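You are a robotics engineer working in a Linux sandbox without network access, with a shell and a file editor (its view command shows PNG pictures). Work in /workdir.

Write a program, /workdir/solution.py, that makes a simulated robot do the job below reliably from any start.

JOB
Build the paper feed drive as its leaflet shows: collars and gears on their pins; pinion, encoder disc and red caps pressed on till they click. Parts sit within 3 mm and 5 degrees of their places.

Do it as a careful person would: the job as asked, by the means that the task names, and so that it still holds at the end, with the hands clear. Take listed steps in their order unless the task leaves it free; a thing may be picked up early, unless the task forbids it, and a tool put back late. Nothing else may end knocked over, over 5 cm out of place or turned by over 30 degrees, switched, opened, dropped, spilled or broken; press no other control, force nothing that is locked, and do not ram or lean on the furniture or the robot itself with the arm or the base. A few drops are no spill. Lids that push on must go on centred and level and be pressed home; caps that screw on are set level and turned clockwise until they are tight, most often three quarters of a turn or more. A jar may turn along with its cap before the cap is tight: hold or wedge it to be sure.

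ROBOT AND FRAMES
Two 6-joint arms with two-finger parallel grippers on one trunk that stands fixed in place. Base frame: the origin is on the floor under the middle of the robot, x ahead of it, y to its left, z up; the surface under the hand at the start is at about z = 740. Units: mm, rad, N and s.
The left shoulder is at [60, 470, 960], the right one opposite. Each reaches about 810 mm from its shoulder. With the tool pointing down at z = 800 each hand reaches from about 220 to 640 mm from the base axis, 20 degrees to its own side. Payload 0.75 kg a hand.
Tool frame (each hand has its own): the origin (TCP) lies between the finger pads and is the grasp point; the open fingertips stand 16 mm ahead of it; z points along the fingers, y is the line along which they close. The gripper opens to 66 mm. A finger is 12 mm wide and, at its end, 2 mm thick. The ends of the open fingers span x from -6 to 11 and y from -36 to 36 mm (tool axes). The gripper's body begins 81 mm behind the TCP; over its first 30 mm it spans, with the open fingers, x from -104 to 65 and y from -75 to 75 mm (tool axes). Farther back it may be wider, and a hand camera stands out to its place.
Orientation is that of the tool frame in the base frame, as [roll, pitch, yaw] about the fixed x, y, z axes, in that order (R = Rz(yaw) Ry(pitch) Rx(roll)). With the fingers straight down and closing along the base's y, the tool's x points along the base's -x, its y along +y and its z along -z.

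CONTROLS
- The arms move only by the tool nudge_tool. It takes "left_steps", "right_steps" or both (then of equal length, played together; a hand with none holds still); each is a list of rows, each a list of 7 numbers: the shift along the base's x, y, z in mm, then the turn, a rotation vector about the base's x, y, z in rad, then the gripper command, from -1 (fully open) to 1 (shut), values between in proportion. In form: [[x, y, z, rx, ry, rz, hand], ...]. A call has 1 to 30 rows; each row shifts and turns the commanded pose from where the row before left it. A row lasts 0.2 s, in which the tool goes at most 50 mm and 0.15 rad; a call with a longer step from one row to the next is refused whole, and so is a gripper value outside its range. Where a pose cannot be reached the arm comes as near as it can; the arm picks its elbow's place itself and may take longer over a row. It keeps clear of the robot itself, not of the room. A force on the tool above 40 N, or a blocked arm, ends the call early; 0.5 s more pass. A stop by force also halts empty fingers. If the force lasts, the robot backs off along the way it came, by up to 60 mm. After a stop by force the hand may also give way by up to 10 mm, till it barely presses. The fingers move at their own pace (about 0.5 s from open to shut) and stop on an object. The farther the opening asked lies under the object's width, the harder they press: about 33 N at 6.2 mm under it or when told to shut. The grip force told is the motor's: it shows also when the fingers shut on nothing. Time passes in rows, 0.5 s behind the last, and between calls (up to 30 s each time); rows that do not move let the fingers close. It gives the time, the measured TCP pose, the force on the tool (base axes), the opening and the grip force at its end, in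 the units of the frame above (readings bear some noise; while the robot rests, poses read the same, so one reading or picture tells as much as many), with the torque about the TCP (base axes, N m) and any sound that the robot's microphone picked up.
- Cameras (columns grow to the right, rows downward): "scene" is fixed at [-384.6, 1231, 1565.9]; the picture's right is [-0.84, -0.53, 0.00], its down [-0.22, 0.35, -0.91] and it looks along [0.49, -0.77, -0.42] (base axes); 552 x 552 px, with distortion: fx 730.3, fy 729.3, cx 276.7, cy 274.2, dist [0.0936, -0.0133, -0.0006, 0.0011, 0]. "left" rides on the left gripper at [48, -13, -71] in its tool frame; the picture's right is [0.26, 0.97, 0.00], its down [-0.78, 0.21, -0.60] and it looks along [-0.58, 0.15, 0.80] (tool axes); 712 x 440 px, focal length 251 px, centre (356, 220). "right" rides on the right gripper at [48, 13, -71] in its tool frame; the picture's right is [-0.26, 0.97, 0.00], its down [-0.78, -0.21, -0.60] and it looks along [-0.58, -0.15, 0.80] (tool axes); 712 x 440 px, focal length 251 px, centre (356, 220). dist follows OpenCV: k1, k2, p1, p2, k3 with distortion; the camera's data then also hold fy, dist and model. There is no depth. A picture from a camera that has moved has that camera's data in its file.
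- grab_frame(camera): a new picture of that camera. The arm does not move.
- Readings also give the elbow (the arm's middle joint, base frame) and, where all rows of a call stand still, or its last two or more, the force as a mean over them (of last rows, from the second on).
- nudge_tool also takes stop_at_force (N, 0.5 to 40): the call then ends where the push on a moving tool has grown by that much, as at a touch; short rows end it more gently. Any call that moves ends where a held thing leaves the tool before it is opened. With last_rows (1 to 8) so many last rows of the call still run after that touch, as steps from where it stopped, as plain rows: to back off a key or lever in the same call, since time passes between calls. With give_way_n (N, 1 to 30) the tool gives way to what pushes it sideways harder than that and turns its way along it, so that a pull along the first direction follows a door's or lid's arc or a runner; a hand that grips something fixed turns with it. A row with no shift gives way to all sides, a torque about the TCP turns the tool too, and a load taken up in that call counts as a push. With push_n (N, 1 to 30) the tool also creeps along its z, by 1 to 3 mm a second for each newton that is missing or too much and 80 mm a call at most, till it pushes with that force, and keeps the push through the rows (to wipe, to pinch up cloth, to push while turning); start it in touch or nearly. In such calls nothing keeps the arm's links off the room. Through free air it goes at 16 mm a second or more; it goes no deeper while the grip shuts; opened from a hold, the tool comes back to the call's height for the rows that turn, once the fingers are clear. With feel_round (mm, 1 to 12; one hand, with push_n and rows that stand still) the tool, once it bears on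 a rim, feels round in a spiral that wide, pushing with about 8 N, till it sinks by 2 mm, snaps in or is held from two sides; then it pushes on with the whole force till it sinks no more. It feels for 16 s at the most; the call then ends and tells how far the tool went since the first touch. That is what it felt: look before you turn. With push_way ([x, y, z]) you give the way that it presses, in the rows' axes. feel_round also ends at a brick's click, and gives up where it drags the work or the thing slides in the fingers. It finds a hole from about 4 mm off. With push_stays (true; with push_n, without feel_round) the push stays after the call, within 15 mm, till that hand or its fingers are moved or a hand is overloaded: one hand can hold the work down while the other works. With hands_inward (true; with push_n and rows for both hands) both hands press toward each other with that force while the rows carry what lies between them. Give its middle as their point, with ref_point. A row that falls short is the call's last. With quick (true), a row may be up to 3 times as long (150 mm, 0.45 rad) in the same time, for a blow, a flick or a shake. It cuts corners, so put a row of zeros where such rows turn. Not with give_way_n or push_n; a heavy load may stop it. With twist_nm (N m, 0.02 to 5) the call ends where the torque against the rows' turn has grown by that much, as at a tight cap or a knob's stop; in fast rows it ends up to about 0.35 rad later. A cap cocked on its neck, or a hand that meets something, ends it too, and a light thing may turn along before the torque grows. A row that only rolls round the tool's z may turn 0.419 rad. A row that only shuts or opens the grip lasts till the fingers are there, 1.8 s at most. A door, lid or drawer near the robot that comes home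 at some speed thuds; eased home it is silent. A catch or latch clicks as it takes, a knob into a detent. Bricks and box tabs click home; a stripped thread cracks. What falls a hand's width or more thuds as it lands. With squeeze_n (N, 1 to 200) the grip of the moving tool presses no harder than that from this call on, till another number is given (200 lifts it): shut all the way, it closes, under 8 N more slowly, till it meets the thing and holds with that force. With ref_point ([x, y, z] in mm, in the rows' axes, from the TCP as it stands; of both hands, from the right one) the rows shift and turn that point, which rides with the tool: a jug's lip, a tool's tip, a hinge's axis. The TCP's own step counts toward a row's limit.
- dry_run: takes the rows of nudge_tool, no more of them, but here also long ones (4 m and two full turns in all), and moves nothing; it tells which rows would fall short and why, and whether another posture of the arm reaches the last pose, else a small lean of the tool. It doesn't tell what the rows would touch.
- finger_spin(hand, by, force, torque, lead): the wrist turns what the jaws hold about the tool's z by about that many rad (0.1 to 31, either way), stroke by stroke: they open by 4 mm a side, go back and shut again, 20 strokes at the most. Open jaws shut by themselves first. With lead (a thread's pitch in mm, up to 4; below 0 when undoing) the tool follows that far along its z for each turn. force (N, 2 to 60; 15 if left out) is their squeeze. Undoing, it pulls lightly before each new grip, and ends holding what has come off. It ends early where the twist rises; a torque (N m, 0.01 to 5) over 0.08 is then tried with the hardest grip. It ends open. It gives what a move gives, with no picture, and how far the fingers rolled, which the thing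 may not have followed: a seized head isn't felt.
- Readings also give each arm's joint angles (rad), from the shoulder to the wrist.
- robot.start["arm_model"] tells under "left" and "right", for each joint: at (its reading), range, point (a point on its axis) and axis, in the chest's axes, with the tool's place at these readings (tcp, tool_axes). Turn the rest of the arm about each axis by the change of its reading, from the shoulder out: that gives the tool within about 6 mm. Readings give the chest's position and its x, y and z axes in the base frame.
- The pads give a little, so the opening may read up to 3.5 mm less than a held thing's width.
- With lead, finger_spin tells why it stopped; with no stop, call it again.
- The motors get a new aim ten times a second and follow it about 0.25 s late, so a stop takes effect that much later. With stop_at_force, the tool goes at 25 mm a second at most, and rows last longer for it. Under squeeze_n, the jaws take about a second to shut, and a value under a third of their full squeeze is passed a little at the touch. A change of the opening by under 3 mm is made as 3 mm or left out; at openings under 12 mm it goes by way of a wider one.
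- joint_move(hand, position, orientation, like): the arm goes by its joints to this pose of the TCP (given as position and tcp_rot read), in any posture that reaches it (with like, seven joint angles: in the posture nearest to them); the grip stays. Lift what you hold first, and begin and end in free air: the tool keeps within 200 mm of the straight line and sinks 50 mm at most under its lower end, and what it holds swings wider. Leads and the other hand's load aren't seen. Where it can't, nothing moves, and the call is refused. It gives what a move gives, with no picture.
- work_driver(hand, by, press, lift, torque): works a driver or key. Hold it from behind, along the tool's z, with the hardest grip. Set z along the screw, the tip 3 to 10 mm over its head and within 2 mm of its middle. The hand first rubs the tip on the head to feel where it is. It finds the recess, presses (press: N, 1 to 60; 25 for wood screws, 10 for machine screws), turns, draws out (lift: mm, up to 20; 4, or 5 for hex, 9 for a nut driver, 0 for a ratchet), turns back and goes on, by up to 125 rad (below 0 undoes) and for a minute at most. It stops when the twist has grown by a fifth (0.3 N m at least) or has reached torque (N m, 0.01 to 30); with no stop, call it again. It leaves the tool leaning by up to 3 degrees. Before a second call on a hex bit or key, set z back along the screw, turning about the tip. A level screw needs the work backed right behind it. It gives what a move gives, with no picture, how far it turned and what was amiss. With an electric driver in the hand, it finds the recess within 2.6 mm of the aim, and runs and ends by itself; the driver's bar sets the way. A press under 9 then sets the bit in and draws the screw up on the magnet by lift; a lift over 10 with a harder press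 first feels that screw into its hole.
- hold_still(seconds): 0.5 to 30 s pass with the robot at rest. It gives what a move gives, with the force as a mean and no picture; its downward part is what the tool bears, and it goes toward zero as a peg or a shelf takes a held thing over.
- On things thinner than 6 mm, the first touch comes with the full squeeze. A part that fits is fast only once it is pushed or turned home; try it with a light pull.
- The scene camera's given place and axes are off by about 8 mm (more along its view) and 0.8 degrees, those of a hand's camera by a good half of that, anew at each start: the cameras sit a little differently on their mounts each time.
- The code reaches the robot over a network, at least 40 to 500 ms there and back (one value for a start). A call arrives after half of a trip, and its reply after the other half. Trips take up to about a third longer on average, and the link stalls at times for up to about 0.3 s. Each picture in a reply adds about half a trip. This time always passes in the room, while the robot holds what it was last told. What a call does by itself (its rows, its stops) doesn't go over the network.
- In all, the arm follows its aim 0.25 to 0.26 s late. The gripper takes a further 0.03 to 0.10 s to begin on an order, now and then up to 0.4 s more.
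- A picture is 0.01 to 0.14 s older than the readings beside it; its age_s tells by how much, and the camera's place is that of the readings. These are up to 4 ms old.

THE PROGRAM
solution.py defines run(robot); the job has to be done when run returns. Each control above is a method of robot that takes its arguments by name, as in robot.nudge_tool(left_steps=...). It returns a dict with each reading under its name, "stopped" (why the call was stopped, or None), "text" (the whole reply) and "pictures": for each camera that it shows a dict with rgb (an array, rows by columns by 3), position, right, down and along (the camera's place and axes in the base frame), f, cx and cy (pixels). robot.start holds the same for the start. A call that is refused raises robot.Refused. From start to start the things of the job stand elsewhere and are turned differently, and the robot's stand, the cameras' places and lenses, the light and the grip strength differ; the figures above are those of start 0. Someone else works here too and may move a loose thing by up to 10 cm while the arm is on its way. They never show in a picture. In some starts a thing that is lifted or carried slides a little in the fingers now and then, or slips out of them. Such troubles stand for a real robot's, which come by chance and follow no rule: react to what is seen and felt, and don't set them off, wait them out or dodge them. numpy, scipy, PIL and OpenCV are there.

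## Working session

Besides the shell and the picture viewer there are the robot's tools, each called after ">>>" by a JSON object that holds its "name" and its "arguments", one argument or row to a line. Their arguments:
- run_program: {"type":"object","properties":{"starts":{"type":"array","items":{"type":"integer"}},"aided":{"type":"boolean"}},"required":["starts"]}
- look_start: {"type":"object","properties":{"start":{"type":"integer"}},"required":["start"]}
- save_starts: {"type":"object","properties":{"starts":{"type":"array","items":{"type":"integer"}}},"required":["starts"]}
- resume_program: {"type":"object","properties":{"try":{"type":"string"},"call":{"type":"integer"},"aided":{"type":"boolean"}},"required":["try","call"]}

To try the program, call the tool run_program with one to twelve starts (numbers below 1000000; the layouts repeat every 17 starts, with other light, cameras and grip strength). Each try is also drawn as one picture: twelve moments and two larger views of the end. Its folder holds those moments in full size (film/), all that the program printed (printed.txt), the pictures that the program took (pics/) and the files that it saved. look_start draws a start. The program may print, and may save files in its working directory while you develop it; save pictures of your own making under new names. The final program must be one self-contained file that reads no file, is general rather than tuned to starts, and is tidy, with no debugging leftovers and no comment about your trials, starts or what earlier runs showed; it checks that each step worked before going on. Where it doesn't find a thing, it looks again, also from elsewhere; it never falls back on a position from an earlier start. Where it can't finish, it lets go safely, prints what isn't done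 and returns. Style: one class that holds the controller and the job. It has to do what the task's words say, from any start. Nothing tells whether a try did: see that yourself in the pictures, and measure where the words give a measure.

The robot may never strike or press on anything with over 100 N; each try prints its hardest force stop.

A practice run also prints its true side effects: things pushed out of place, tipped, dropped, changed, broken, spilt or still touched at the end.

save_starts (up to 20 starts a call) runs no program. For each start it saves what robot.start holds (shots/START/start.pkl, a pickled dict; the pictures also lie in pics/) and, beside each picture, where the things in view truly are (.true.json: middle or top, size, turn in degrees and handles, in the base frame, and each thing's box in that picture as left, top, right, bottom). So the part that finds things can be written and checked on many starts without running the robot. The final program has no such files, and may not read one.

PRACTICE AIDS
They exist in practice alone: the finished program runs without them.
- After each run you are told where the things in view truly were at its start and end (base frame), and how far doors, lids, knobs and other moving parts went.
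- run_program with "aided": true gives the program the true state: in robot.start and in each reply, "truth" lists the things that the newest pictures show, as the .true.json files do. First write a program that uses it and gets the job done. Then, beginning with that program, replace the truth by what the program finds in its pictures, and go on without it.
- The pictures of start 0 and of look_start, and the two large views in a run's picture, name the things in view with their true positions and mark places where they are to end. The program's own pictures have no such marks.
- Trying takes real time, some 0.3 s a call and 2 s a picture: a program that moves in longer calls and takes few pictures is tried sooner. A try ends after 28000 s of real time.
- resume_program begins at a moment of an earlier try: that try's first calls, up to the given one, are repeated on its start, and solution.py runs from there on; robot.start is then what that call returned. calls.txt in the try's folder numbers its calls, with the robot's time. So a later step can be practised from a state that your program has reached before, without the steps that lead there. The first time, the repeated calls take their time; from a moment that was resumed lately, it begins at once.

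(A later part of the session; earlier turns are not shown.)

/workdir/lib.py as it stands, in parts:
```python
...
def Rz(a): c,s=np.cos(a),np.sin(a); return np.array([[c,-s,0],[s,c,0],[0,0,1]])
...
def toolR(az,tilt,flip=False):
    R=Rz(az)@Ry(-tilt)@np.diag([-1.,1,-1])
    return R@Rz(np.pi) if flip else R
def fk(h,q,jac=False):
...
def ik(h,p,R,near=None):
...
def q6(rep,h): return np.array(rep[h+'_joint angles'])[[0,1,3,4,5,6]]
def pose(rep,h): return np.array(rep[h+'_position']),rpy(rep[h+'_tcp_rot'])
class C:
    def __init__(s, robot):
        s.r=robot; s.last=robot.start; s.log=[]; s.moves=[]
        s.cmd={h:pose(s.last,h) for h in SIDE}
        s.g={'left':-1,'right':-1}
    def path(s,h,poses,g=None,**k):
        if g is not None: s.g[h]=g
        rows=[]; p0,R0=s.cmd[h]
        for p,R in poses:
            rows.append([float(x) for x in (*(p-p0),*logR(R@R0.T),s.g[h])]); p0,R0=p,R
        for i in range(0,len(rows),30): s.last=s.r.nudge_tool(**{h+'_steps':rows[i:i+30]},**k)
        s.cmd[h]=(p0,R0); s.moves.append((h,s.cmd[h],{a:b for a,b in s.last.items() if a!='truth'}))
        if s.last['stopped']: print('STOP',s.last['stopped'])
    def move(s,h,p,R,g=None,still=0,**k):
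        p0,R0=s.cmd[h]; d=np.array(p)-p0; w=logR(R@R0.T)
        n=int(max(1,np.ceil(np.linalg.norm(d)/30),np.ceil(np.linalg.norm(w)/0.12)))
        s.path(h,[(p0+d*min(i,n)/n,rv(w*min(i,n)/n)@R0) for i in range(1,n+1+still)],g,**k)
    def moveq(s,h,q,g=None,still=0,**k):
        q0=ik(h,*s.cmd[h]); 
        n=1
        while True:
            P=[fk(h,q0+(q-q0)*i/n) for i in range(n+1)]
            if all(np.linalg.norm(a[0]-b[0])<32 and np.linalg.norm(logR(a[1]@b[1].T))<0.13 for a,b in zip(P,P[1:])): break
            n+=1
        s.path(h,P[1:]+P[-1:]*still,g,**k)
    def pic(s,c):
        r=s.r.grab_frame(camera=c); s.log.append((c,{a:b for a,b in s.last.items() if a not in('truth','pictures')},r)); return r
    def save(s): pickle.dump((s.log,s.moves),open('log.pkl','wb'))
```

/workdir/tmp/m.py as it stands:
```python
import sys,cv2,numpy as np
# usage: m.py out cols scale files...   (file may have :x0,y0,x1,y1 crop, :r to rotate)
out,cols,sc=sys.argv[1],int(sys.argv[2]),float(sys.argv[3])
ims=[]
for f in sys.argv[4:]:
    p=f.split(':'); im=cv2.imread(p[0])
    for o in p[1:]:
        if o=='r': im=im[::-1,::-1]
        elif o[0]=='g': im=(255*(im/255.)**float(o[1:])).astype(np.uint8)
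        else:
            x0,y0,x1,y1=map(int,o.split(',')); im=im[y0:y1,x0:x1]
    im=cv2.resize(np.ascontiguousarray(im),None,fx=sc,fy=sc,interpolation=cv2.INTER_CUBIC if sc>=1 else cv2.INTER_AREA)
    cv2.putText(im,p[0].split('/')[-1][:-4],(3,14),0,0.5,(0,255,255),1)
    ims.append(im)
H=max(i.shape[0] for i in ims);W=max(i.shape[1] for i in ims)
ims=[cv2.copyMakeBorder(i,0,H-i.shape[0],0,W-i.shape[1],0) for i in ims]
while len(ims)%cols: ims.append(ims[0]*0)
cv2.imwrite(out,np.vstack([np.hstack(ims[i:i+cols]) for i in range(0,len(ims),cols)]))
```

View /workdir/tmp/a.png

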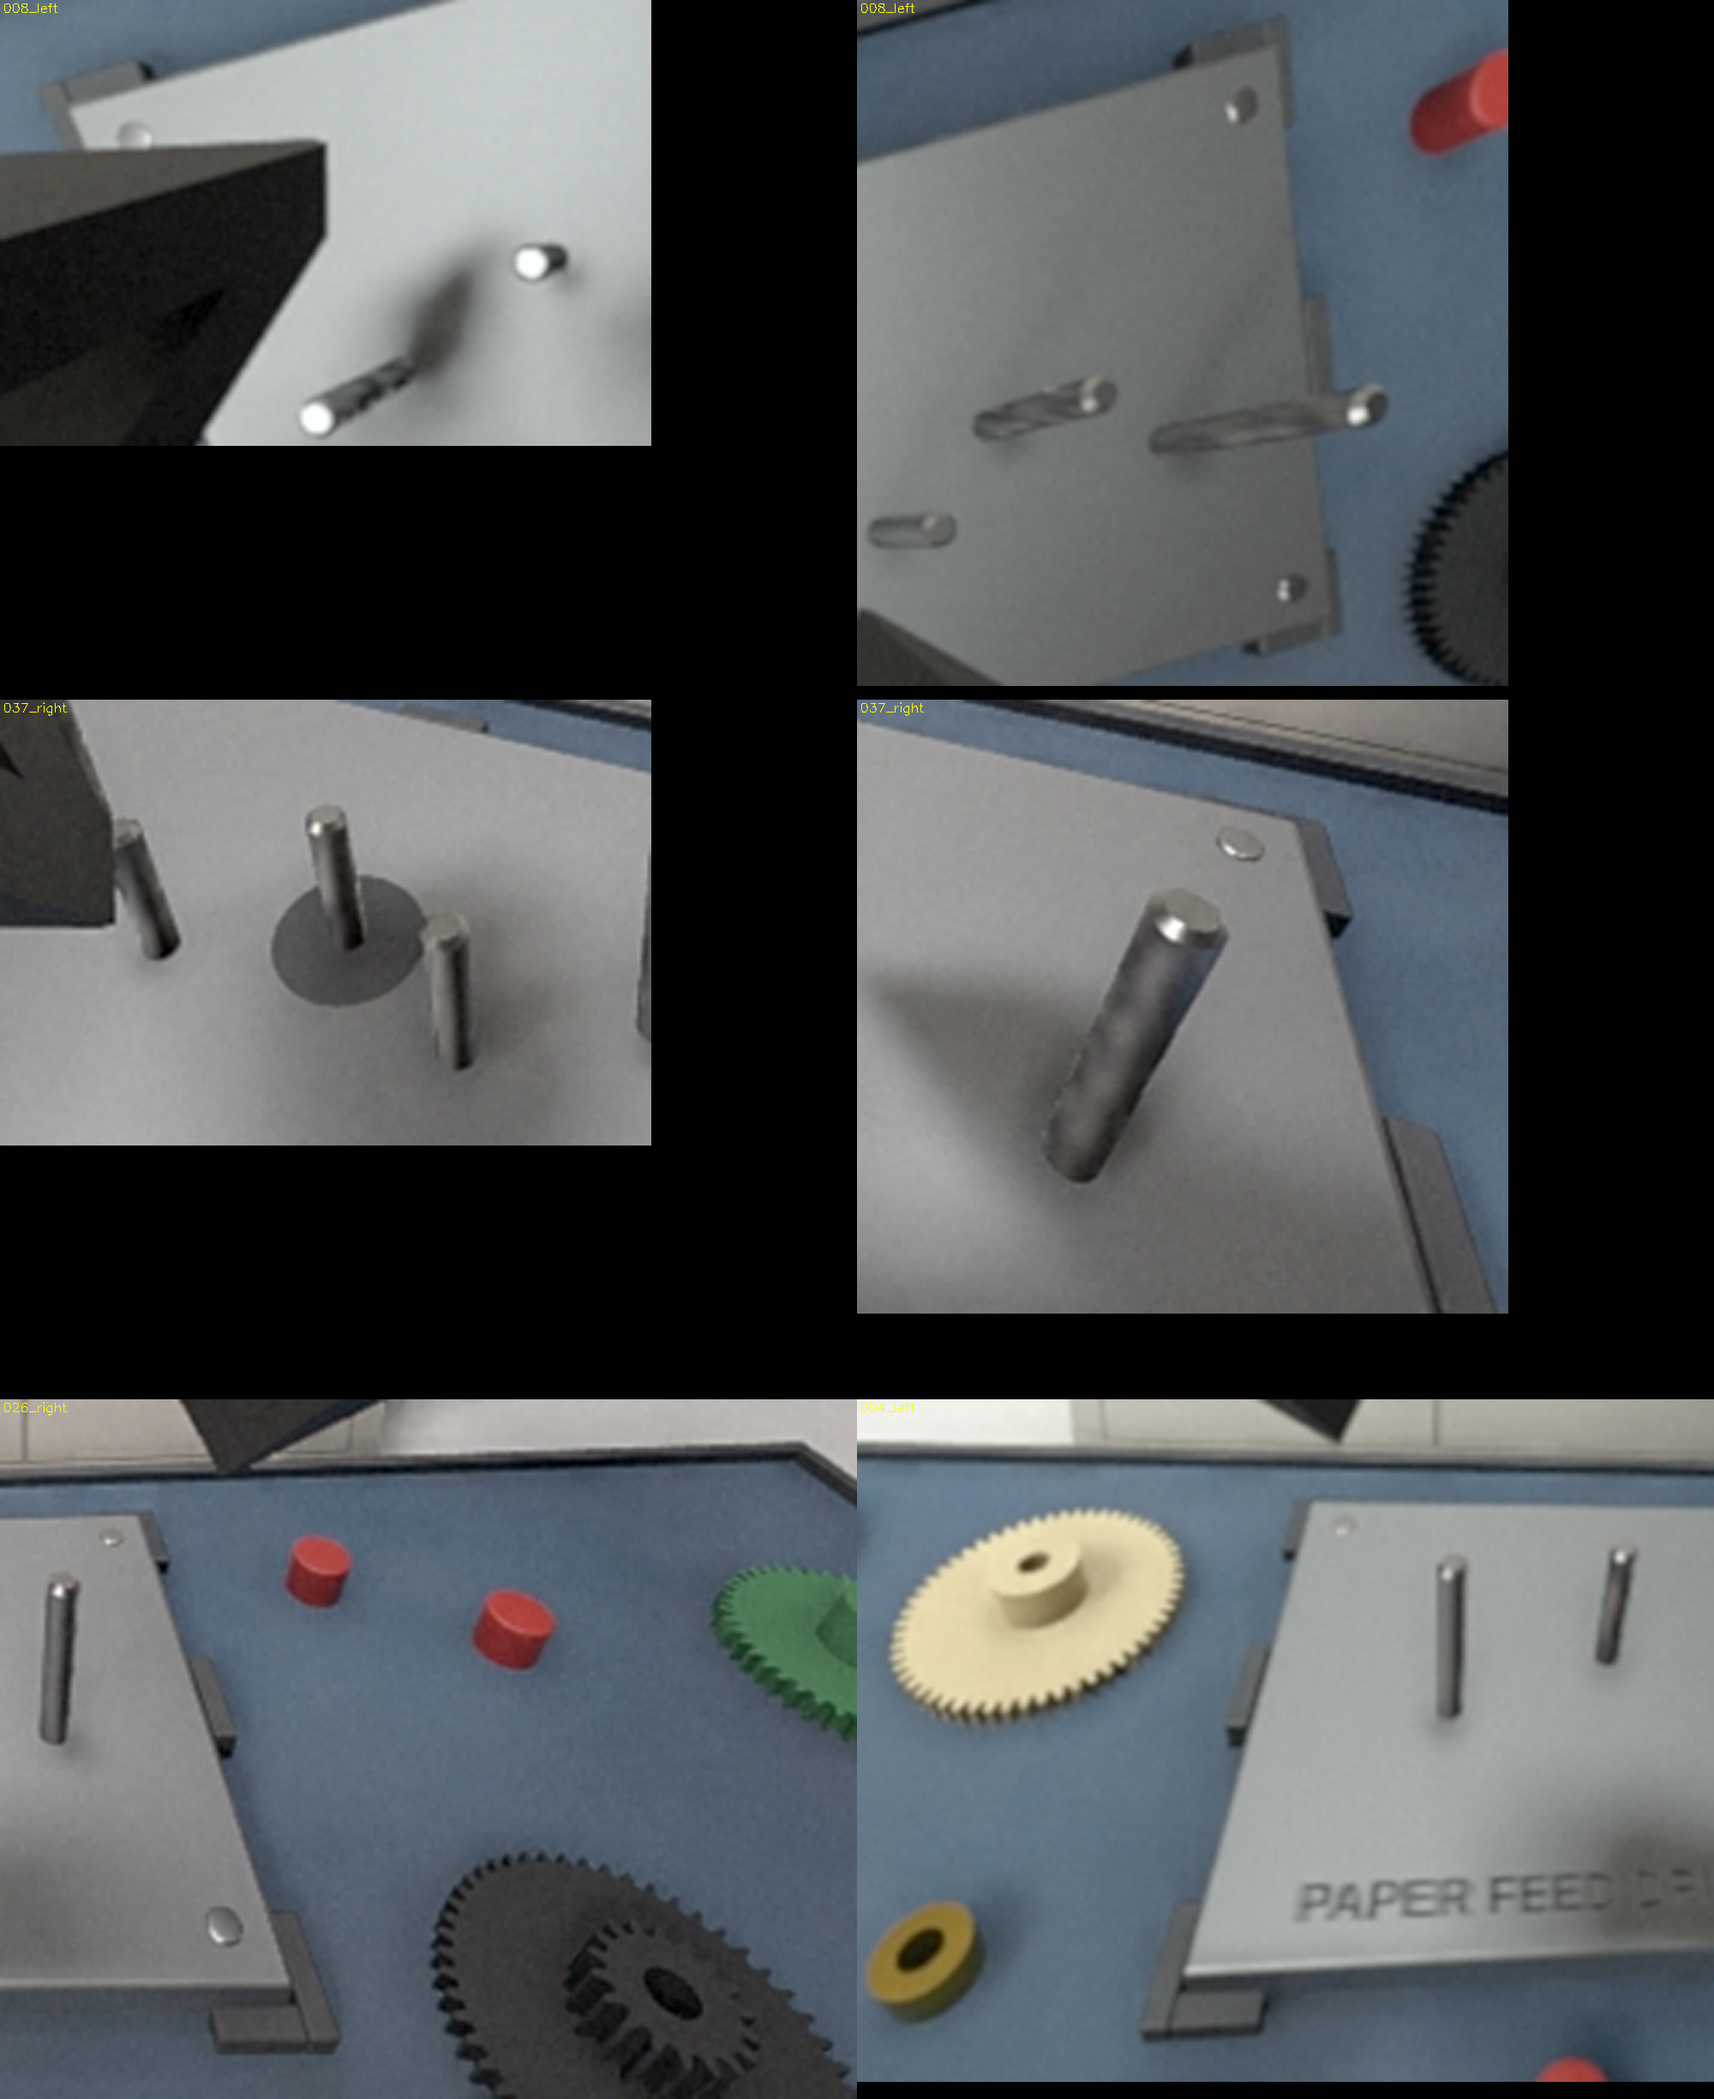

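```bash
cd /workdir; sed -i "s/s.cmd={h:pose(s.last,h) for h in SIDE}/s.cmd={h:(pose(s.last,h)[0],toolR(0,0)) for h in SIDE}/" lib.py
cat > solution.py <<'E'
import sys; sys.path.insert(0,'/workdir')
from lib import *
def run(robot):
    c=C(robot); h='left'
    def st(h,tag):
        print(tag,c.last['time'],((q6(c.last,h)-ik(h,*c.cmd[h]))*1000).round(),pose(c.last,h)[0]-c.cmd[h][0],c.last[h+'_force'],c.last[h+'_grip_width'])
    c.move('right',[330,-300,1000],toolR(0,0))
    c.move(h,[400,300,950],toolR(0,0.3))
    c.moveq(h,ik(h,np.array([480,450,860]),toolR(0.25,0.6,True)),still=2)
    for g in (-1,-0.5,0,0.3,0.6,1):
        c.move(h,*c.cmd[h],g=g,still=4); c.pic(h); st(h,'g')
    c.moveq(h,ik(h,np.array([400,60,930]),toolR(-0.6,0.5,True)),g=0.5,still=2)
    c.moveq('right',ik('right',np.array([330,-150,950]),toolR(1.0,0.9)),still=2); c.pic('right'); c.pic('scene')
    c.moveq('right',ik('right',np.array([440,-170,950]),toolR(1.4,0.9)),still=2); c.pic('right')
    c.moveq('right',ik('right',np.array([380,-300,950]),toolR(0.3,0.3)))
    for p,az,t in (([520,120,835],-0.4,0.6),([500,60,835],-0.5,0.3),([520,20,835],-0.5,0.6),([500,30,900],-0.5,0.6),([520,60,830],-0.2,0.6)):
        c.moveq(h,ik(h,np.array(p),toolR(az,t,True)),still=2); c.pic(h)
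    for d in ([0,0,0],[1,0,0],[1,0,0],[0,1,0],[0,0,-1],[0,0,-1],[0,0,-1]):
        c.move(h,c.cmd[h][0]+d,c.cmd[h][1]); st(h,str(d))
        for i in range(4):
            c.last=robot.hold_still(seconds=0.5); st(h,'   hold')
        c.pic(h)
    c.moveq(h,ik(h,np.array([400,300,950]),toolR(-0.2,0.3,True)))
    h='right'
    c.moveq(h,ik(h,np.array([450,-200,930]),toolR(0.3,0.6,True)),still=2); c.pic(h)
    c.moveq(h,ik(h,np.array([480,-410,900]),toolR(-0.1,0.6,True)),still=2)
    for g in (-1,-0.5,0,0.3,0.6,1):
        c.move(h,*c.cmd[h],g=g,still=4); c.pic(h)
    for p,az,t in (([520,-170,835],0.3,0.6),([430,-170,820],0.3,0.3),([520,-60,835],0.4,0.6),([500,-20,835],0.5,0.3),([520,20,835],0.5,0.6),([500,30,900],0.5,0.6)):
        c.moveq(h,ik(h,np.array(p),toolR(az,t,True)),g=0.3,still=2); c.pic(h)
    c.save()
E
```

```text
(no output)
```

>>> {"name": "run_program", "arguments": {
  "starts": [1]
}}

```text
start 1: the program ran to its end; ended at 121 s after 102 calls; force stops 0; side effects: none; picture: runs/005_start1/film.png
truly, at the start (base frame, mm): white gear middle [413.0, -242.0, 755.0], turned -151.0 degrees; black gear middle [537.0, -146.0, 755.0], turned -157.0 degrees; short collar middle [424.0, 289.0, 750.0], turned 28.0 degrees; cream gear middle [550.0, 210.0, 755.0], turned -90.0 degrees; tall collar middle [376.0, 57.0, 755.0], turned 80.0 degrees; orange gear middle [428.0, -177.0, 755.0], turned -91.0 degrees; grey gear middle [562.0, 285.0, 755.0], turned -90.0 degrees; short collar middle [392.0, 96.0, 750.0], turned 151.0 degrees; green gear middle [569.0, -245.0, 755.0], turned -59.0 degrees; tall collar middle [434.0, 345.0, 749.0], turned 168.0 degrees; motor pinion middle [376.0, 232.0, 755.0], turned -118.0 degrees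; encoder disc middle [378.0, 294.0, 753.0], turned -128.0 degrees; retaining cap middle [439.0, 123.0, 752.0], turned -113.0 degrees; retaining cap middle [382.0, -121.0, 752.0], turned -170.0 degrees; retaining cap middle [421.0, 234.0, 752.0], turned 38.0 degrees; retaining cap middle [387.0, -10.0, 752.0], turned -73.0 degrees
truly, at the end (base frame, mm): white gear middle [413.0, -242.0, 755.0], turned -151.0 degrees; black gear middle [537.0, -146.0, 755.0], turned -157.0 degrees; short collar middle [424.0, 289.0, 750.0], turned 28.0 degrees; cream gear middle [550.0, 210.0, 755.0], turned -90.0 degrees; tall collar middle [376.0, 57.0, 755.0], turned 80.0 degrees; orange gear middle [428.0, -177.0, 755.0], turned -91.0 degrees; grey gear middle [562.0, 285.0, 755.0], turned -90.0 degrees; short collar middle [392.0, 96.0, 750.0], turned 151.0 degrees; green gear middle [569.0, -245.0, 755.0], turned -59.0 degrees; tall collar middle [434.0, 345.0, 749.0], turned 168.0 degrees; motor pinion middle [376.0, 232.0, 755.0], turned -118.0 degrees; encoder disc middle [378.0, 294.0, 753.0], turned -128.0 degrees; retaining cap middle [439.0, 123.0, 752.0], turned -113.0 degrees; retaining cap middle [382.0, -121.0, 752.0], turned -170.0 degrees; retaining cap middle [421.0, 234.0, 752.0], turned 38.0 degrees; retaining cap middle [387.0, -10.0, 752.0], turned -73.0 degrees
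4. -19.] [-4.9  1.9 -1.1] [-10.0, 11.1, 1.9] 16.0
   hold 53.9 [  4.  -2.   2.  15.  24. -19.] [-4.8  1.9 -1.1] [-8.8, 10.6, 1.8] 16.0
   hold 55.0 [  4.  -2.  -0.  15.  24. -19.] [-4.6  1.8 -1.1] [-8.7, 9.6, 3.0] 16.0
   hold 56.2 [  4.  -2.  -0.  16.  24. -19.] [-4.5  1.7 -1.1] [-7.8, 8.6, 2.8] 16.0
   hold 57.3 [  4.  -2.  -0.  16.  24. -19.] [-4.4  1.7 -1.1] [-8.1, 8.7, 1.1] 16.0
[1, 0, 0] 58.3 [  6.  -3.   3.  14.  23. -15.] [-5.3  1.9 -1.1] [-7.7, 7.7, 1.4] 16.0
   hold 59.4 [  6.  -3.   3.  14.  23. -15.] [-5.2  1.9 -1.1] [-7.2, 7.7, 2.1] 16.0
   hold 60.6 [  6.  -3.   3.  14.  23. -15.] [-5.2  1.8 -1.2] [-6.8, 7.1, 2.3] 16.0
   hold 61.7 [  6.  -3.   3.  14.  23. -15.] [-5.1  1.8 -1.2] [-5.7, 6.6, 2.1] 16.0
   hold 62.8 [  6.  -3.   1.  14.  23. -15.] [-5.   1.8 -1.3] [-5.8, 6.5, 2.7] 16.0
[0, 1, 0] 63.8 [  5.  -0.  -4.  15.  25. -18.] [-5.   0.8 -1.3] [-5.9, 6.0, 2.7] 16.0
   hold 65.0 [  5.  -0.  -4.  15.  25. -18.] [-4.9  0.8 -1.4] [-5.7, 5.3, 2.6] 16.0
   hold 66.1 [  5.   2.  -4.  15.  25. -18.] [-4.8  0.8 -1.5] [-5.4, 5.9, 2.4] 16.0
   hold 67.2 [  5.   2.  -4.  15.  25. -18.] [-4.8  0.8 -1.6] [-4.7, 4.9, 2.3] 16.0
   hold 68.3 [  5.   2.  -4.  15.  25. -18.] [-4.7  0.8 -1.7] [-4.8, 5.8, 2.1] 16.0
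[0, 0, -1] 69.3 [  5.   0.  -4.  17.  27. -20.] [-4.7  0.9 -0.8] [-5.6, 5.1, 3.0] 16.0
   hold 70.5 [  5.   0.  -6.  17.  27. -20.] [-4.6  0.9 -0.8] [-5.5, 5.2, 3.2] 16.0
   hold 71.6 [  5.   0.  -6.  17.  27. -20.] [-4.5  0.9 -0.9] [-6.3, 5.1, 2.0] 16.0
   hold 72.7 [  5.   2.  -6.  17.  27. -20.] [-4.5  0.9 -1. ] [-5.1, 5.0, 2.2] 16.0
   hold 73.8 [  5.   2.  -6.  17.  27. -20.] [-4.4  0.9 -1.1] [-4.5, 5.9, 2.9] 16.0
[0, 0, -1] 74.8 [  5.   0.  -7.  18.  29. -21.] [-4.4  0.9 -0.2] [-5.7, 5.0, 4.5] 16.0
   hold 75.9 [  5.   0.  -7.  18.  29. -21.] [-4.1  1.  -0.3] [-5.3, 5.0, 3.2] 16.0
   hold 77.0 [  5.   0.  -7.  18.  29. -21.] [-4.   1.  -0.4] [-5.4, 4.8, 2.8] 16.0
   hold 78.2 [  5.   2.  -7.  18.  27. -21.] [-4.   1.  -0.5] [-4.4, 4.9, 4.1] 16.0
   hold 79.3 [  5.   2.  -7.  18.  27. -21.] [-3.9  1.  -0.6] [-4.0, 4.5, 4.0] 16.0
[0, 0, -1] 80.3 [  5.   1.  -9.  19.  29. -23.] [-3.9  1.   0.2] [-5.1, 4.0, 3.1] 16.0
   hold 81.5 [  5.   1.  -9.  19.  29. -23.] [-4.   0.9  0. ] [-5.0, 4.0, 3.9] 16.0
   hold 82.6 [  5.   1.  -9.  19.  29. -23.] [-4.   0.9 -0.2] [-5.5, 4.8, 3.4] 16.0
   hold 83.7 [  3.   2.  -9.  19.  29. -23.] [-3.9  1.  -0.3] [-5.0, 5.1, 4.1] 16.0
   hold 84.8 [  3.   2.  -9.  19.  29. -23.] [-3.9  1.  -0.5] [-4.9, 5.1, 3.1] 16.0
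```

```bash
cd /workdir; head -8 runs/005_start1/printed.txt; P=runs/005_start1/pics; ls $P/*.png | xargs -n1 basename | tr '\n' ' '; L=($(ls $P/*_left.png)); R=($(ls $P/*_right.png));  python3 tmp/m.py tmp/a.png 2 1 ${L[1]}:g0.6 ${L[3]}:g0.6 ${L[5]}:g0.6 ${L[6]}:g0.6 ${R[1]}:g0.5 ${R[2]}:g0.5 ${L[7]} ${L[9]}
```

```text
g 11.5 [  6. -16.  -9.  89.  28. -89.] [-1.8 -1.6  5.6] [-3.0, 0.3, 0.8] 66.0
g 13.6 [  6. -14.  -9.  80.  28. -84.] [-1.7 -1.2  5.5] [-2.9, 1.0, 3.6] 50.0
g 15.6 [  6. -14.  -9.  73.  30. -79.] [-1.6 -0.8  5.3] [-2.9, 1.8, 2.4] 33.0
g 17.4 [  6. -14.  -7.  65.  28. -68.] [-1.8 -0.4  5.1] [2.8, -1.5, 2.7] 23.0
g 19.4 [  4. -14.  -7.  96.  28. -96.] [-3.2 -1.4  4.2] [-3.2, 0.0, 2.3] 12.9
g 21.4 [  4. -12.  -7.  75.  33. -79.] [-2.8  0.2  4.4] [-0.5, -1.1, 3.5] 0.0
[0, 0, 0] 47.3 [  6.  -3.  -6.  12.  29. -17.] [-4.   0.4  2.2] [1.8, -2.3, 2.9] 16.0
   hold 48.4 [  6.  -3.  -5.  12.  25. -17.] [-3.9  0.5  1.6] [1.8, -2.4, 3.3] 16.0
000_left.png 000_right.png 000_scene.png 006_left.png 008_left.png 011_left.png 013_left.png 015_left.png 018_left.png 022_right.png 023_scene.png 025_right.png 029_left.png 031_left.png 034_left.png 036_left.png 038_left.png 045_left.png 052_left.png 059_left.png 066_left.png 073_left.png 080_left.png 087_left.png 092_right.png 095_right.png 098_right.png 100_right.png 102_right.png 105_right.png 107_right.png 109_right.png 112_right.png 114_right.png 116_right.png 118_right.png 121_right.png 
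```

View /workdir/tmp/a.png

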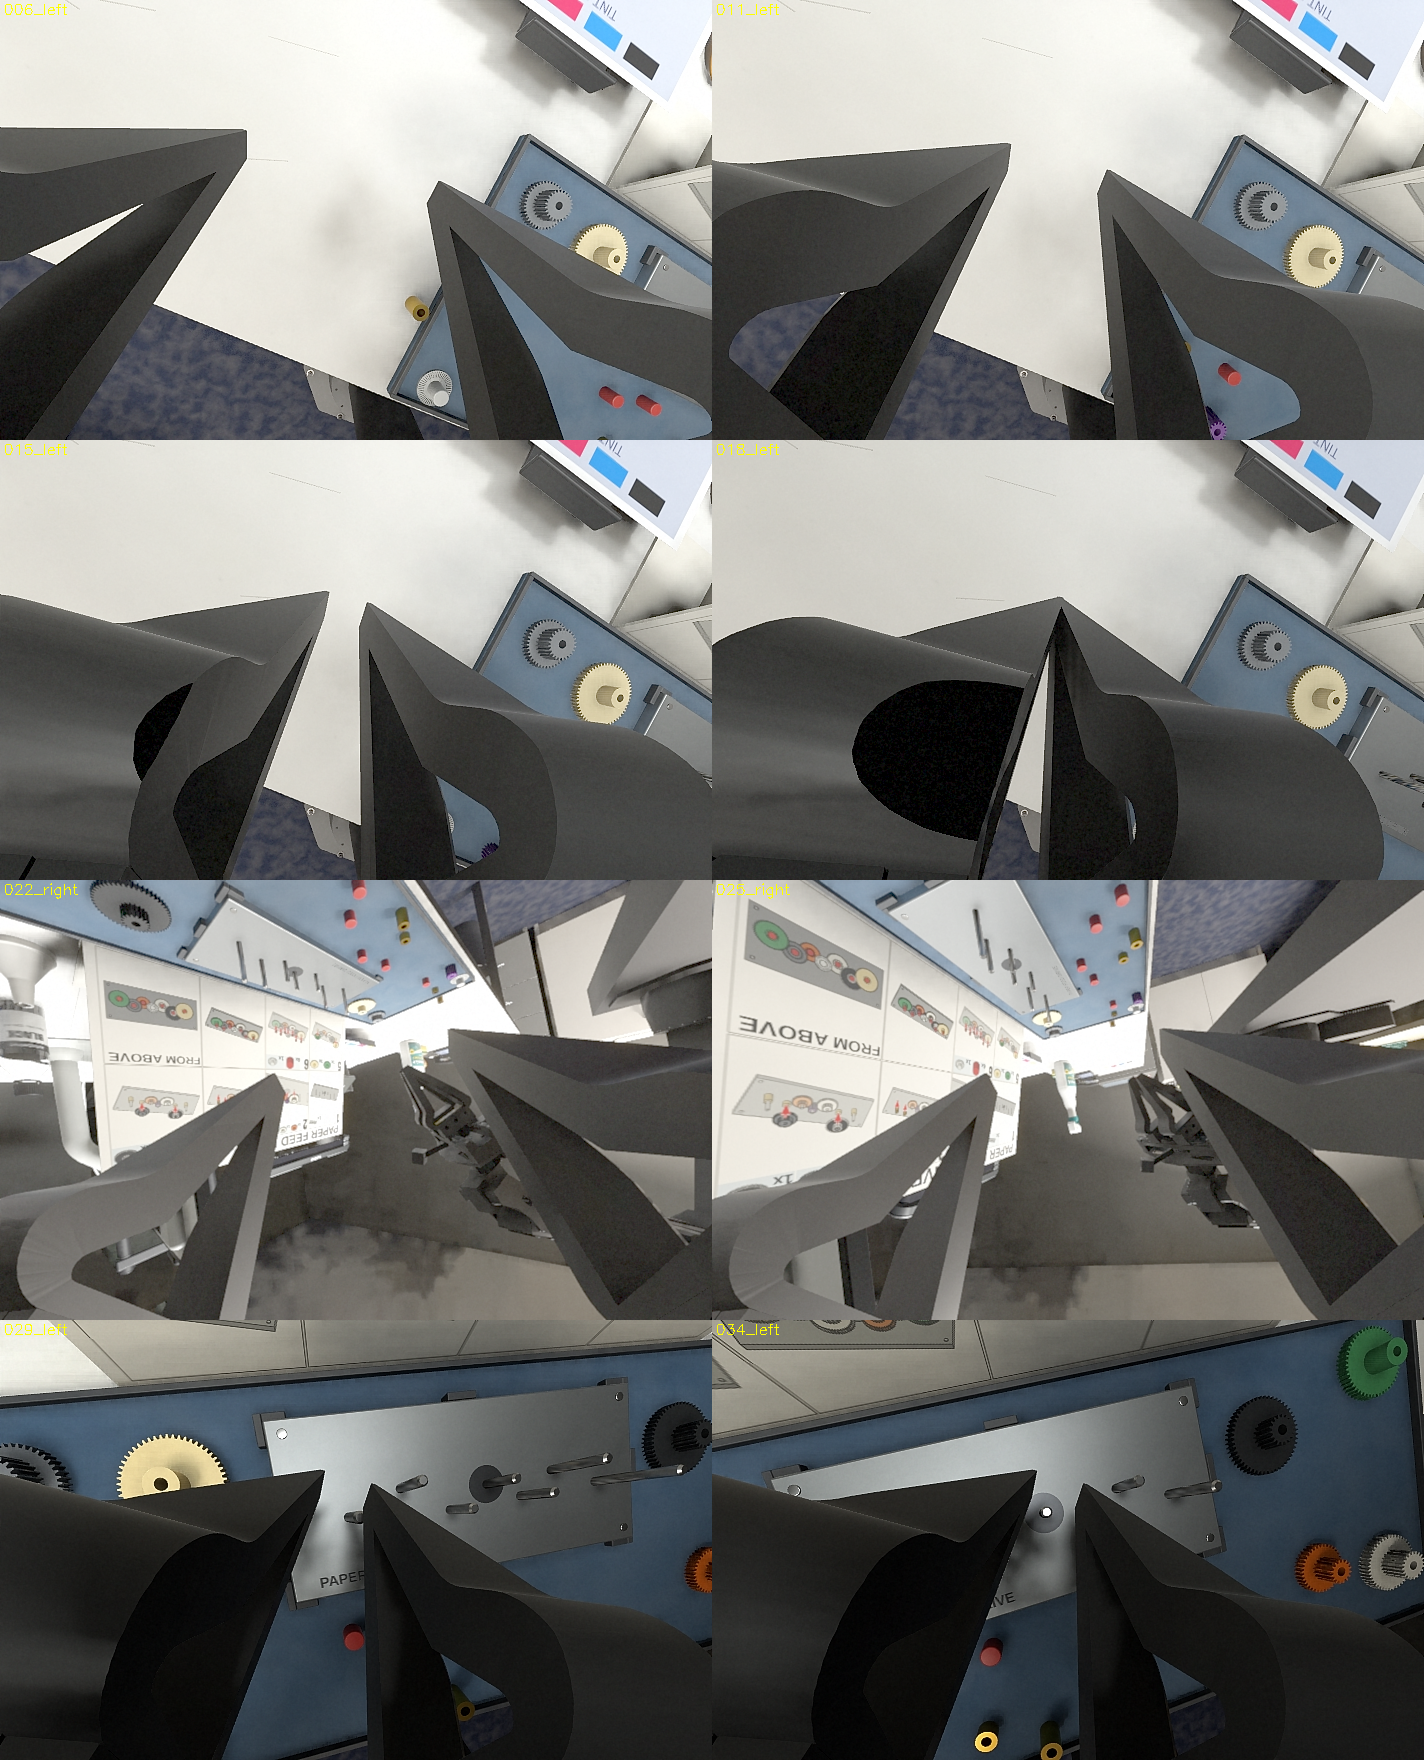

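```bash
cd /workdir; sed -n 7,13p runs/005_start1/printed.txt; cat > solution.py <<'E'
import sys; sys.path.insert(0,'/workdir')
from lib import *
def run(robot):
    c=C(robot); h='left'
    def st(tag):
        p,R=pose(c.last,h); _,_,J=fk(h,q6(c.last,h),True); J[:3]/=1000
        print(f"{tag:9s}{c.last['time']:6.1f}",(q6(c.last,h)*1000-q0*1000).round().astype(int),(p-p0).round(1),(J.T@np.r_[c.last[h+'_force'],c.last[h+'_moment']]).round(1))
    c.move('right',[330,-300,1000],toolR(0,0))
    p0=np.array([500,60,850.]); R0=toolR(-0.4,0.5,True); q0=ik(h,p0,R0)
    c.moveq(h,q0); st('arrive')
    for n in (1,1,1,2,2,2,4,4,8,8,1,1,1):
        c.path(h,[c.cmd[h]]*n); st(f'still{n}')
    for d in [(1,0,0)]*6+[(-1,0,0)]*10+[(0,3,0)]*5+[(0,-3,0)]*8+[(0,0,-3)]*6+[(0,0,3)]*12:
        c.move(h,c.cmd[h][0]+d,R0); st(','.join(map(str,(c.cmd[h][0]-p0).astype(int))))
    c.save()
E
```

```text
[0, 0, 0] 47.3 [  6.  -3.  -6.  12.  29. -17.] [-4.   0.4  2.2] [1.8, -2.3, 2.9] 16.0
   hold 48.4 [  6.  -3.  -5.  12.  25. -17.] [-3.9  0.5  1.6] [1.8, -2.4, 3.3] 16.0
   hold 49.5 [  6.  -3.  -5.  12.  25. -17.] [-4.   0.6  1.2] [1.0, -2.7, 4.8] 16.0
   hold 50.6 [  6.  -3.  -3.  12.  25. -17.] [-4.   0.9  0.8] [0.6, -2.3, 3.3] 16.0
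   hold 51.8 [  6.  -3.  -3.  12.  25. -17.] [-4.1  1.   0.5] [-0.3, -2.4, 2.8] 16.0
[1, 0, 0] 52.8 [  4.  -2.   2.  15.  24. -19.] [-4.9  1.9 -1.1] [-10.0, 11.1, 1.9] 16.0
   hold 53.9 [  4.  -2.   2.  15.  24. -19.] [-4.8  1.9 -1.1] [-8.8, 10.6, 1.8] 16.0
```

>>> {"name": "run_program", "arguments": {
  "starts": [1]
}}

```text
start 1: the program ran to its end; ended at 64 s after 62 calls; force stops 0; side effects: none; picture: runs/006_start1/film.png
truly, at the start (base frame, mm): white gear middle [413.0, -242.0, 755.0], turned -151.0 degrees; black gear middle [537.0, -146.0, 755.0], turned -157.0 degrees; short collar middle [424.0, 289.0, 750.0], turned 28.0 degrees; cream gear middle [550.0, 210.0, 755.0], turned -90.0 degrees; tall collar middle [376.0, 57.0, 755.0], turned 80.0 degrees; orange gear middle [428.0, -177.0, 755.0], turned -91.0 degrees; grey gear middle [562.0, 285.0, 755.0], turned -90.0 degrees; short collar middle [392.0, 96.0, 750.0], turned 151.0 degrees; green gear middle [569.0, -245.0, 755.0], turned -59.0 degrees; tall collar middle [434.0, 345.0, 749.0], turned 168.0 degrees; motor pinion middle [376.0, 232.0, 755.0], turned -118.0 degrees; encoder disc middle [378.0, 294.0, 753.0], turned -128.0 degrees; retaining cap middle [439.0, 123.0, 752.0], turned -113.0 degrees; retaining cap middle [382.0, -121.0, 752.0], turned -170.0 degrees; retaining cap middle [421.0, 234.0, 752.0], turned 38.0 degrees; retaining cap middle [387.0, -10.0, 752.0], turned -73.0 degrees
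truly, at the end (base frame, mm): white gear middle [413.0, -242.0, 755.0], turned -151.0 degrees; black gear middle [537.0, -146.0, 755.0], turned -157.0 degrees; short collar middle [424.0, 289.0, 750.0], turned 28.0 degrees; cream gear middle [550.0, 210.0, 755.0], turned -90.0 degrees; tall collar middle [376.0, 57.0, 755.0], turned 80.0 degrees; orange gear middle [428.0, -177.0, 755.0], turned -91.0 degrees; grey gear middle [562.0, 285.0, 755.0], turned -90.0 degrees; short collar middle [392.0, 96.0, 750.0], turned 151.0 degrees; green gear middle [569.0, -245.0, 755.0], turned -59.0 degrees; tall collar middle [434.0, 345.0, 749.0], turned 168.0 degrees; motor pinion middle [376.0, 232.0, 755.0], turned -118.0 degrees; encoder disc middle [378.0, 294.0, 753.0], turned -128.0 degrees; retaining cap middle [439.0, 123.0, 752.0], turned -113.0 degrees; retaining cap middle [382.0, -121.0, 752.0], turned -170.0 degrees; retaining cap middle [421.0, 234.0, 752.0], turned 38.0 degrees; retaining cap middle [387.0, -10.0, 752.0], turned -73.0 degrees
  -2.6  0. ]
-4,14,0    41.7 [ -8 -10  56   2   2  -8] [ -8.5  15.6 -13.8] [ 0.9  1.1 -3.7 -0.1 -2.7 -0. ]
-4,11,0    42.5 [ -9 -10  57   2   2  -8] [ -8.4  15.9 -13.7] [-0.1  3.3  1.9  0.2  0.2 -0. ]
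-4,8,0     43.3 [ -6 -10  50   2   4  -7] [ -7.6  13.8 -11. ] [-0.5  2.1  2.6  0.2  0.9  0. ]
-4,5,0     44.1 [ -2 -12  38   2  11  -5] [-7.7 10.5 -7.8] [-0.6  1.7  3.   0.2  1.4  0. ]
-4,2,0     45.0 [  1 -10  19   2  20  -3] [-5.7  6.3 -1.8] [-0.9  1.1  4.   0.2  2.2 -0. ]
-4,0,0     45.8 [ 5 -5  7  2 27 -3] [-5.4  3.9 -1.2] [-1.1  0.4  3.7  0.1  2.3  0. ]
-4,-3,0    46.8 [10  0 -5  2 34  0] [-6.4  0.3 -0.7] [-1.1  0.8  4.3  0.2  2.6  0. ]
-4,-6,0    47.6 [ 13   9 -19   2  41   2] [-5.8 -2.3 -0.7] [-0.7  1.2  4.4  0.2  2.6  0. ]
-4,-9,0    48.5 [ 19  16 -33   2  48   6] [-6.5 -6.1 -0.9] [-0.7  1.3  4.3  0.3  2.5  0. ]
-4,-9,-3   49.3 [ 19  23 -37   0  48   9] [-6.1 -6.2 -3.5] [-1.3  0.6  3.8  0.2  2.6  0.1]
-4,-9,-6   50.1 [ 19  27 -37  -1  48  11] [-6.2 -5.8 -6.2] [-0.8  0.1  3.1  0.1  2.4  0.1]
-4,-9,-9   51.0 [ 19  30 -37  -5  37  16] [-5.4 -7.  -6.6] [ 0.  -2.2 -0.7 -0.   0.3  0. ]
-4,-9,-12  51.8 [ 19  34 -37  -7  32  18] [-4.9 -7.5 -8.9] [ 0.1 -1.8 -0.4  0.   0.5  0. ]
-4,-9,-15  52.6 [ 19  41 -37  -8  27  19] [ -4.8  -7.6 -12.4] [-0.3 -1.3  0.2  0.   0.7  0.1]
-4,-9,-18  53.5 [ 19  42 -35 -12  16  23] [ -4.3  -8.1 -13.6] [ 0.3 -2.3 -1.8 -0.1 -0.4  0. ]
-4,-9,-15  54.3 [ 19  42 -35 -12  16  23] [ -4.4  -8.1 -13.9] [ 0.2 -1.9 -1.6 -0.1 -0.6  0. ]
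-4,-9,-12  55.1 [ 19  42 -35 -12  20  23] [ -4.7  -7.8 -14.1] [-0.4 -0.3 -0.7 -0.2 -0.6 -0.1]
-4,-9,-9   56.0 [ 19  42 -35 -10  25  21] [ -5.5  -6.8 -14.8] [ 0.3 -0.2 -1.9 -0.2 -1.5 -0.1]
-4,-9,-6   56.8 [ 19  42 -35  -7  32  19] [ -6.3  -5.8 -15.6] [-0.2  0.9 -0.1 -0.  -0.5  0. ]
-4,-9,-3   57.6 [ 19  42 -35  -5  39  14] [ -7.4  -5.  -15.9] [ 0.4  1.5  0.4  0.1 -0.4 -0. ]
-4,-9,0    58.5 [ 19  42 -35  -1  48  11] [ -7.9  -4.2 -15.9] [-0.4  3.7  2.6  0.1  0.5 -0.1]
-4,-9,2    59.3 [ 19  42 -37   0  53   9] [ -8.3  -3.8 -15.6] [ 0.1  4.1  2.4  0.2  0.3 -0.1]
-4,-9,5    60.2 [ 19  41 -46   4  63   2] [ -8.   -4.2 -13.5] [ 0.3  4.6  2.6  0.3  0.2 -0.1]
-4,-9,8    61.0 [ 19  37 -46   6  69   0] [ -8.5  -4.1 -10.9] [-0.1  3.5  1.3  0.1 -0.4 -0. ]
-4,-9,11   61.8 [ 19  34 -49   9  76  -3] [-8.2 -4.4 -7.6] [ 0.6  3.3  0.6  0.1 -0.8 -0.1]
-4,-9,14   62.7 [ 19  30 -51  11  83  -7] [-8.5 -4.3 -5.4] [ 0.6  4.1  1.4  0.3 -0.5 -0. ]
-4,-9,17   63.5 [ 19  25 -53  13  88  -8] [-8.5 -4.4 -2.7] [ 0.2  4.   1.5  0.2 -0.4 -0. ]
```

```bash
cd /workdir; cat runs/006_start1/printed.txt
```

```text
arrive      8.6 [  5   2 -19  11  41  -8] [-2.7 -0.2  2.7] [ 0.3 -1.5  0.2  0.1  0.8  0.1]
still1      9.4 [  5   6 -21  11  41 -10] [-2.8  0.3  0.5] [-0.1 -1.1  0.9  0.   1.1  0. ]
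still1     10.2 [  5   6 -21  11  39 -10] [-2.8  0.3  0.5] [-0.1 -0.8  1.1  0.   1.2 -0. ]
still1     11.1 [  3   6 -21  11  39 -10] [-2.7  0.3  0.4] [-0.6 -1.2  0.6 -0.1  1.  -0. ]
still2     12.1 [  3   6 -21  11  39 -10] [-2.7  0.3  0.3] [-0.  -0.7  1.   0.1  1.1  0. ]
still2     13.1 [  3   7 -21  11  39 -10] [-2.6  0.3  0.2] [-0.3 -0.9  0.7 -0.   0.9  0. ]
still2     14.1 [  3   7 -21  11  39 -10] [-2.5  0.4  0.1] [ 0.3 -0.8  0.7  0.   0.9 -0. ]
still4     15.6 [  3   7 -21  11  39 -10] [-2.5  0.4  0. ] [ 0.2 -0.8  0.7  0.1  0.8  0. ]
still4     17.0 [  3   7 -21  11  39 -10] [-2.3  0.5 -0.4] [0.1 0.1 1.1 0.1 0.9 0. ]
still8     19.2 [  3   7 -21  11  39 -10] [-2.2  0.5 -0.6] [-0.1 -0.4  1.   0.1  0.9  0. ]
still8     21.5 [  3   9 -21  11  37 -10] [-2.2  0.5 -0.8] [-0.1 -1.5 -0.1 -0.   0.4  0. ]
still1     22.3 [  3   9 -21  11  37 -10] [-2.1  0.6 -0.8] [-0.3 -0.4  0.5 -0.   0.6  0. ]
still1     23.2 [  3   9 -21  11  37 -10] [-2.1  0.6 -0.9] [ 0.1 -0.7  0.5  0.   0.7  0. ]
still1     24.0 [  3   9 -21  11  37 -10] [-2.3  0.4 -0.8] [-0.1 -0.   1.1  0.   0.8  0. ]
1,0,0      24.9 [  3   9 -21  11  37 -12] [-2.1  0.5 -0.8] [-0.2  0.1  1.6  0.   1.2 -0. ]
2,0,0      25.7 [  3   9 -21  11  37 -12] [-2.1  0.6 -1.1] [-0.2  1.1  4.   0.2  2.5 -0. ]
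3,0,0      26.5 [  3  11 -23  13  37 -12] [-1.9  0.5 -1.1] [-0.3  0.   3.1  0.1  2.2 -0. ]
4,0,0      27.4 [ -1  13 -28  14  39 -15] [-0.2  0.7 -1.2] [-0.3  0.7  4.1  0.3  2.5  0.1]
5,0,0      28.2 [ -1  14 -33  14  43 -19] [ 0.7  0.1 -0.5] [-0.3  1.   4.   0.3  2.4 -0. ]
6,0,0      29.1 [ -4  16 -35  14  43 -22] [ 2.1  1.1 -0.7] [-0.8  0.5  3.8  0.1  2.4 -0. ]
5,0,0      29.9 [ -4  18 -39  14  43 -22] [ 2.5  0.8 -0.9] [-0.4  0.1  2.3  0.   1.5 -0. ]
4,0,0      30.8 [ -4  18 -39  14  43 -22] [ 2.6  0.8 -1. ] [ 0.4 -2.  -1.6  0.  -0.5  0. ]
3,0,0      31.6 [ -4  18 -35  14  43 -22] [ 2.1  1.2 -1.8] [ 0.1 -2.2 -2.8 -0.1 -1.1  0.1]
2,0,0      32.5 [ -4  18 -33  13  43 -19] [ 1.6  2.  -2.6] [ 0.2 -1.5 -2.4 -0.1 -1.   0.1]
1,0,0      33.3 [ -4  18 -30  11  43 -15] [ 1.   2.7 -4. ] [-0.2 -1.5 -2.7 -0.2 -1.2  0.1]
0,0,0      34.2 [ -1  18 -26   9  41 -12] [-0.2  2.4 -4.5] [ 0.3 -1.1 -3.  -0.1 -1.6  0.1]
-1,0,0     35.0 [ -1  18 -21   7  41  -8] [-1.5  3.  -6.2] [-0.  -1.  -3.1 -0.2 -1.7  0.1]
-2,0,0     35.8 [  1  18 -21   7  41  -8] [-2.4  2.6 -6.7] [ 0.3 -1.1 -3.2 -0.1 -1.8  0. ]
-3,0,0     36.6 [  1  18 -14   6  37  -7] [-3.3  3.5 -8.4] [ 0.5 -1.1 -3.8 -0.2 -2.2  0. ]
-4,0,0     37.5 [  5  18 -11   4  36  -3] [-4.9  3.  -9.3] [ 0.5 -0.5 -3.7 -0.1 -2.2  0.1]
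-4,2,0     38.3 [ 5 16 10  2 25 -1] [ -8.1   6.1 -15.3] [ 1.3  0.8 -4.1  0.  -3.   0. ]
-4,5,0     39.2 [ 5 11 21  2 20 -1] [ -8.9   7.3 -14.6] [ 1.3  1.3 -3.6  0.1 -2.7  0.1]
-4,8,0     40.0 [-1  4 35  2 13 -3] [ -8.5  10.7 -15.2] [ 0.7  0.8 -4.  -0.1 -2.8  0.1]
-4,11,0    40.8 [-6 -5 47  2  8 -7] [ -8.3  14.2 -14.4] [ 1.2  1.1 -3.6  0.  -2.6  0. ]
-4,14,0    41.7 [ -8 -10  56   2   2  -8] [ -8.5  15.6 -13.8] [ 0.9  1.1 -3.7 -0.1 -2.7 -0. ]
-4,11,0    42.5 [ -9 -10  57   2   2  -8] [ -8.4  15.9 -13.7] [-0.1  3.3  1.9  0.2  0.2 -0. ]
-4,8,0     43.3 [ -6 -10  50   2   4  -7] [ -7.6  13.8 -11. ] [-0.5  2.1  2.6  0.2  0.9  0. ]
-4,5,0     44.1 [ -2 -12  38   2  11  -5] [-7.7 10.5 -7.8] [-0.6  1.7  3.   0.2  1.4  0. ]
-4,2,0     45.0 [  1 -10  19   2  20  -3] [-5.7  6.3 -1.8] [-0.9  1.1  4.   0.2  2.2 -0. ]
-4,0,0     45.8 [ 5 -5  7  2 27 -3] [-5.4  3.9 -1.2] [-1.1  0.4  3.7  0.1  2.3  0. ]
-4,-3,0    46.8 [10  0 -5  2 34  0] [-6.4  0.3 -0.7] [-1.1  0.8  4.3  0.2  2.6  0. ]
-4,-6,0    47.6 [ 13   9 -19   2  41   2] [-5.8 -2.3 -0.7] [-0.7  1.2  4.4  0.2  2.6  0. ]
-4,-9,0    48.5 [ 19  16 -33   2  48   6] [-6.5 -6.1 -0.9] [-0.7  1.3  4.3  0.3  2.5  0. ]
-4,-9,-3   49.3 [ 19  23 -37   0  48   9] [-6.1 -6.2 -3.5] [-1.3  0.6  3.8  0.2  2.6  0.1]
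-4,-9,-6   50.1 [ 19  27 -37  -1  48  11] [-6.2 -5.8 -6.2] [-0.8  0.1  3.1  0.1  2.4  0.1]
-4,-9,-9   51.0 [ 19  30 -37  -5  37  16] [-5.4 -7.  -6.6] [ 0.  -2.2 -0.7 -0.   0.3  0. ]
-4,-9,-12  51.8 [ 19  34 -37  -7  32  18] [-4.9 -7.5 -8.9] [ 0.1 -1.8 -0.4  0.   0.5  0. ]
-4,-9,-15  52.6 [ 19  41 -37  -8  27  19] [ -4.8  -7.6 -12.4] [-0.3 -1.3  0.2  0.   0.7  0.1]
-4,-9,-18  53.5 [ 19  42 -35 -12  16  23] [ -4.3  -8.1 -13.6] [ 0.3 -2.3 -1.8 -0.1 -0.4  0. ]
-4,-9,-15  54.3 [ 19  42 -35 -12  16  23] [ -4.4  -8.1 -13.9] [ 0.2 -1.9 -1.6 -0.1 -0.6  0. ]
-4,-9,-12  55.1 [ 19  42 -35 -12  20  23] [ -4.7  -7.8 -14.1] [-0.4 -0.3 -0.7 -0.2 -0.6 -0.1]
-4,-9,-9   56.0 [ 19  42 -35 -10  25  21] [ -5.5  -6.8 -14.8] [ 0.3 -0.2 -1.9 -0.2 -1.5 -0.1]
-4,-9,-6   56.8 [ 19  42 -35  -7  32  19] [ -6.3  -5.8 -15.6] [-0.2  0.9 -0.1 -0.  -0.5  0. ]
-4,-9,-3   57.6 [ 19  42 -35  -5  39  14] [ -7.4  -5.  -15.9] [ 0.4  1.5  0.4  0.1 -0.4 -0. ]
-4,-9,0    58.5 [ 19  42 -35  -1  48  11] [ -7.9  -4.2 -15.9] [-0.4  3.7  2.6  0.1  0.5 -0.1]
-4,-9,2    59.3 [ 19  42 -37   0  53   9] [ -8.3  -3.8 -15.6] [ 0.1  4.1  2.4  0.2  0.3 -0.1]
-4,-9,5    60.2 [ 19  41 -46   4  63   2] [ -8.   -4.2 -13.5] [ 0.3  4.6  2.6  0.3  0.2 -0.1]
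-4,-9,8    61.0 [ 19  37 -46   6  69   0] [ -8.5  -4.1 -10.9] [-0.1  3.5  1.3  0.1 -0.4 -0. ]
-4,-9,11   61.8 [ 19  34 -49   9  76  -3] [-8.2 -4.4 -7.6] [ 0.6  3.3  0.6  0.1 -0.8 -0.1]
-4,-9,14   62.7 [ 19  30 -51  11  83  -7] [-8.5 -4.3 -5.4] [ 0.6  4.1  1.4  0.3 -0.5 -0. ]
-4,-9,17   63.5 [ 19  25 -53  13  88  -8] [-8.5 -4.4 -2.7] [ 0.2  4.   1.5  0.2 -0.4 -0. ]
```

```bash
cd /workdir
cat > solution.py <<'E'
import sys; sys.path.insert(0,'/workdir')
from lib import *
def run(robot):
    c=C(robot); h='left'; f=open('out.txt','w')
    def st(tag):
        p,R=pose(c.last,h)
        print(f"{tag:7s}",(q6(c.last,h)*1000-q0*1000).round().astype(int),(p-p0).round(1),c.last[h+'_force'],file=f,flush=True)
    c.move('right',[330,-300,1000],toolR(0,0))
    p0=np.array([500,60,850.]); R0=toolR(-0.4,0.5,True); q0=ik(h,p0,R0)
    c.moveq(h,q0,still=2); st('arrive')
    for i in range(6):
        c.path(h,[(p0,Rz(0.0005*(-1)**i)@R0)]); st('rot')
    for i in range(6):
        c.path(h,[(p0,R0)],g=(-1)**i*0.5); st('grip')
    for i in range(6):
        c.path(h,[(p0+[0,0,8],R0),(p0+[0,0,8],R0),(p0,R0)]); st('updown')
    for i in range(6):
        q=q0.copy(); q[4]+=0.02
        c.path(h,[fk(h,q),fk(h,q),(p0,R0)]); st('q5')
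    for i in range(10):
        q=q0.copy(); q[4]+=0.004*i
        c.path(h,[fk(h,q)]); st('q5+%d'%(4*i))
    for i in range(10):
        q=q0.copy(); q[4]+=0.004*(9-i)
        c.path(h,[fk(h,q)]*3); st('q5s+%d'%(4*(9-i)))
E
```

```text
(no output)
```

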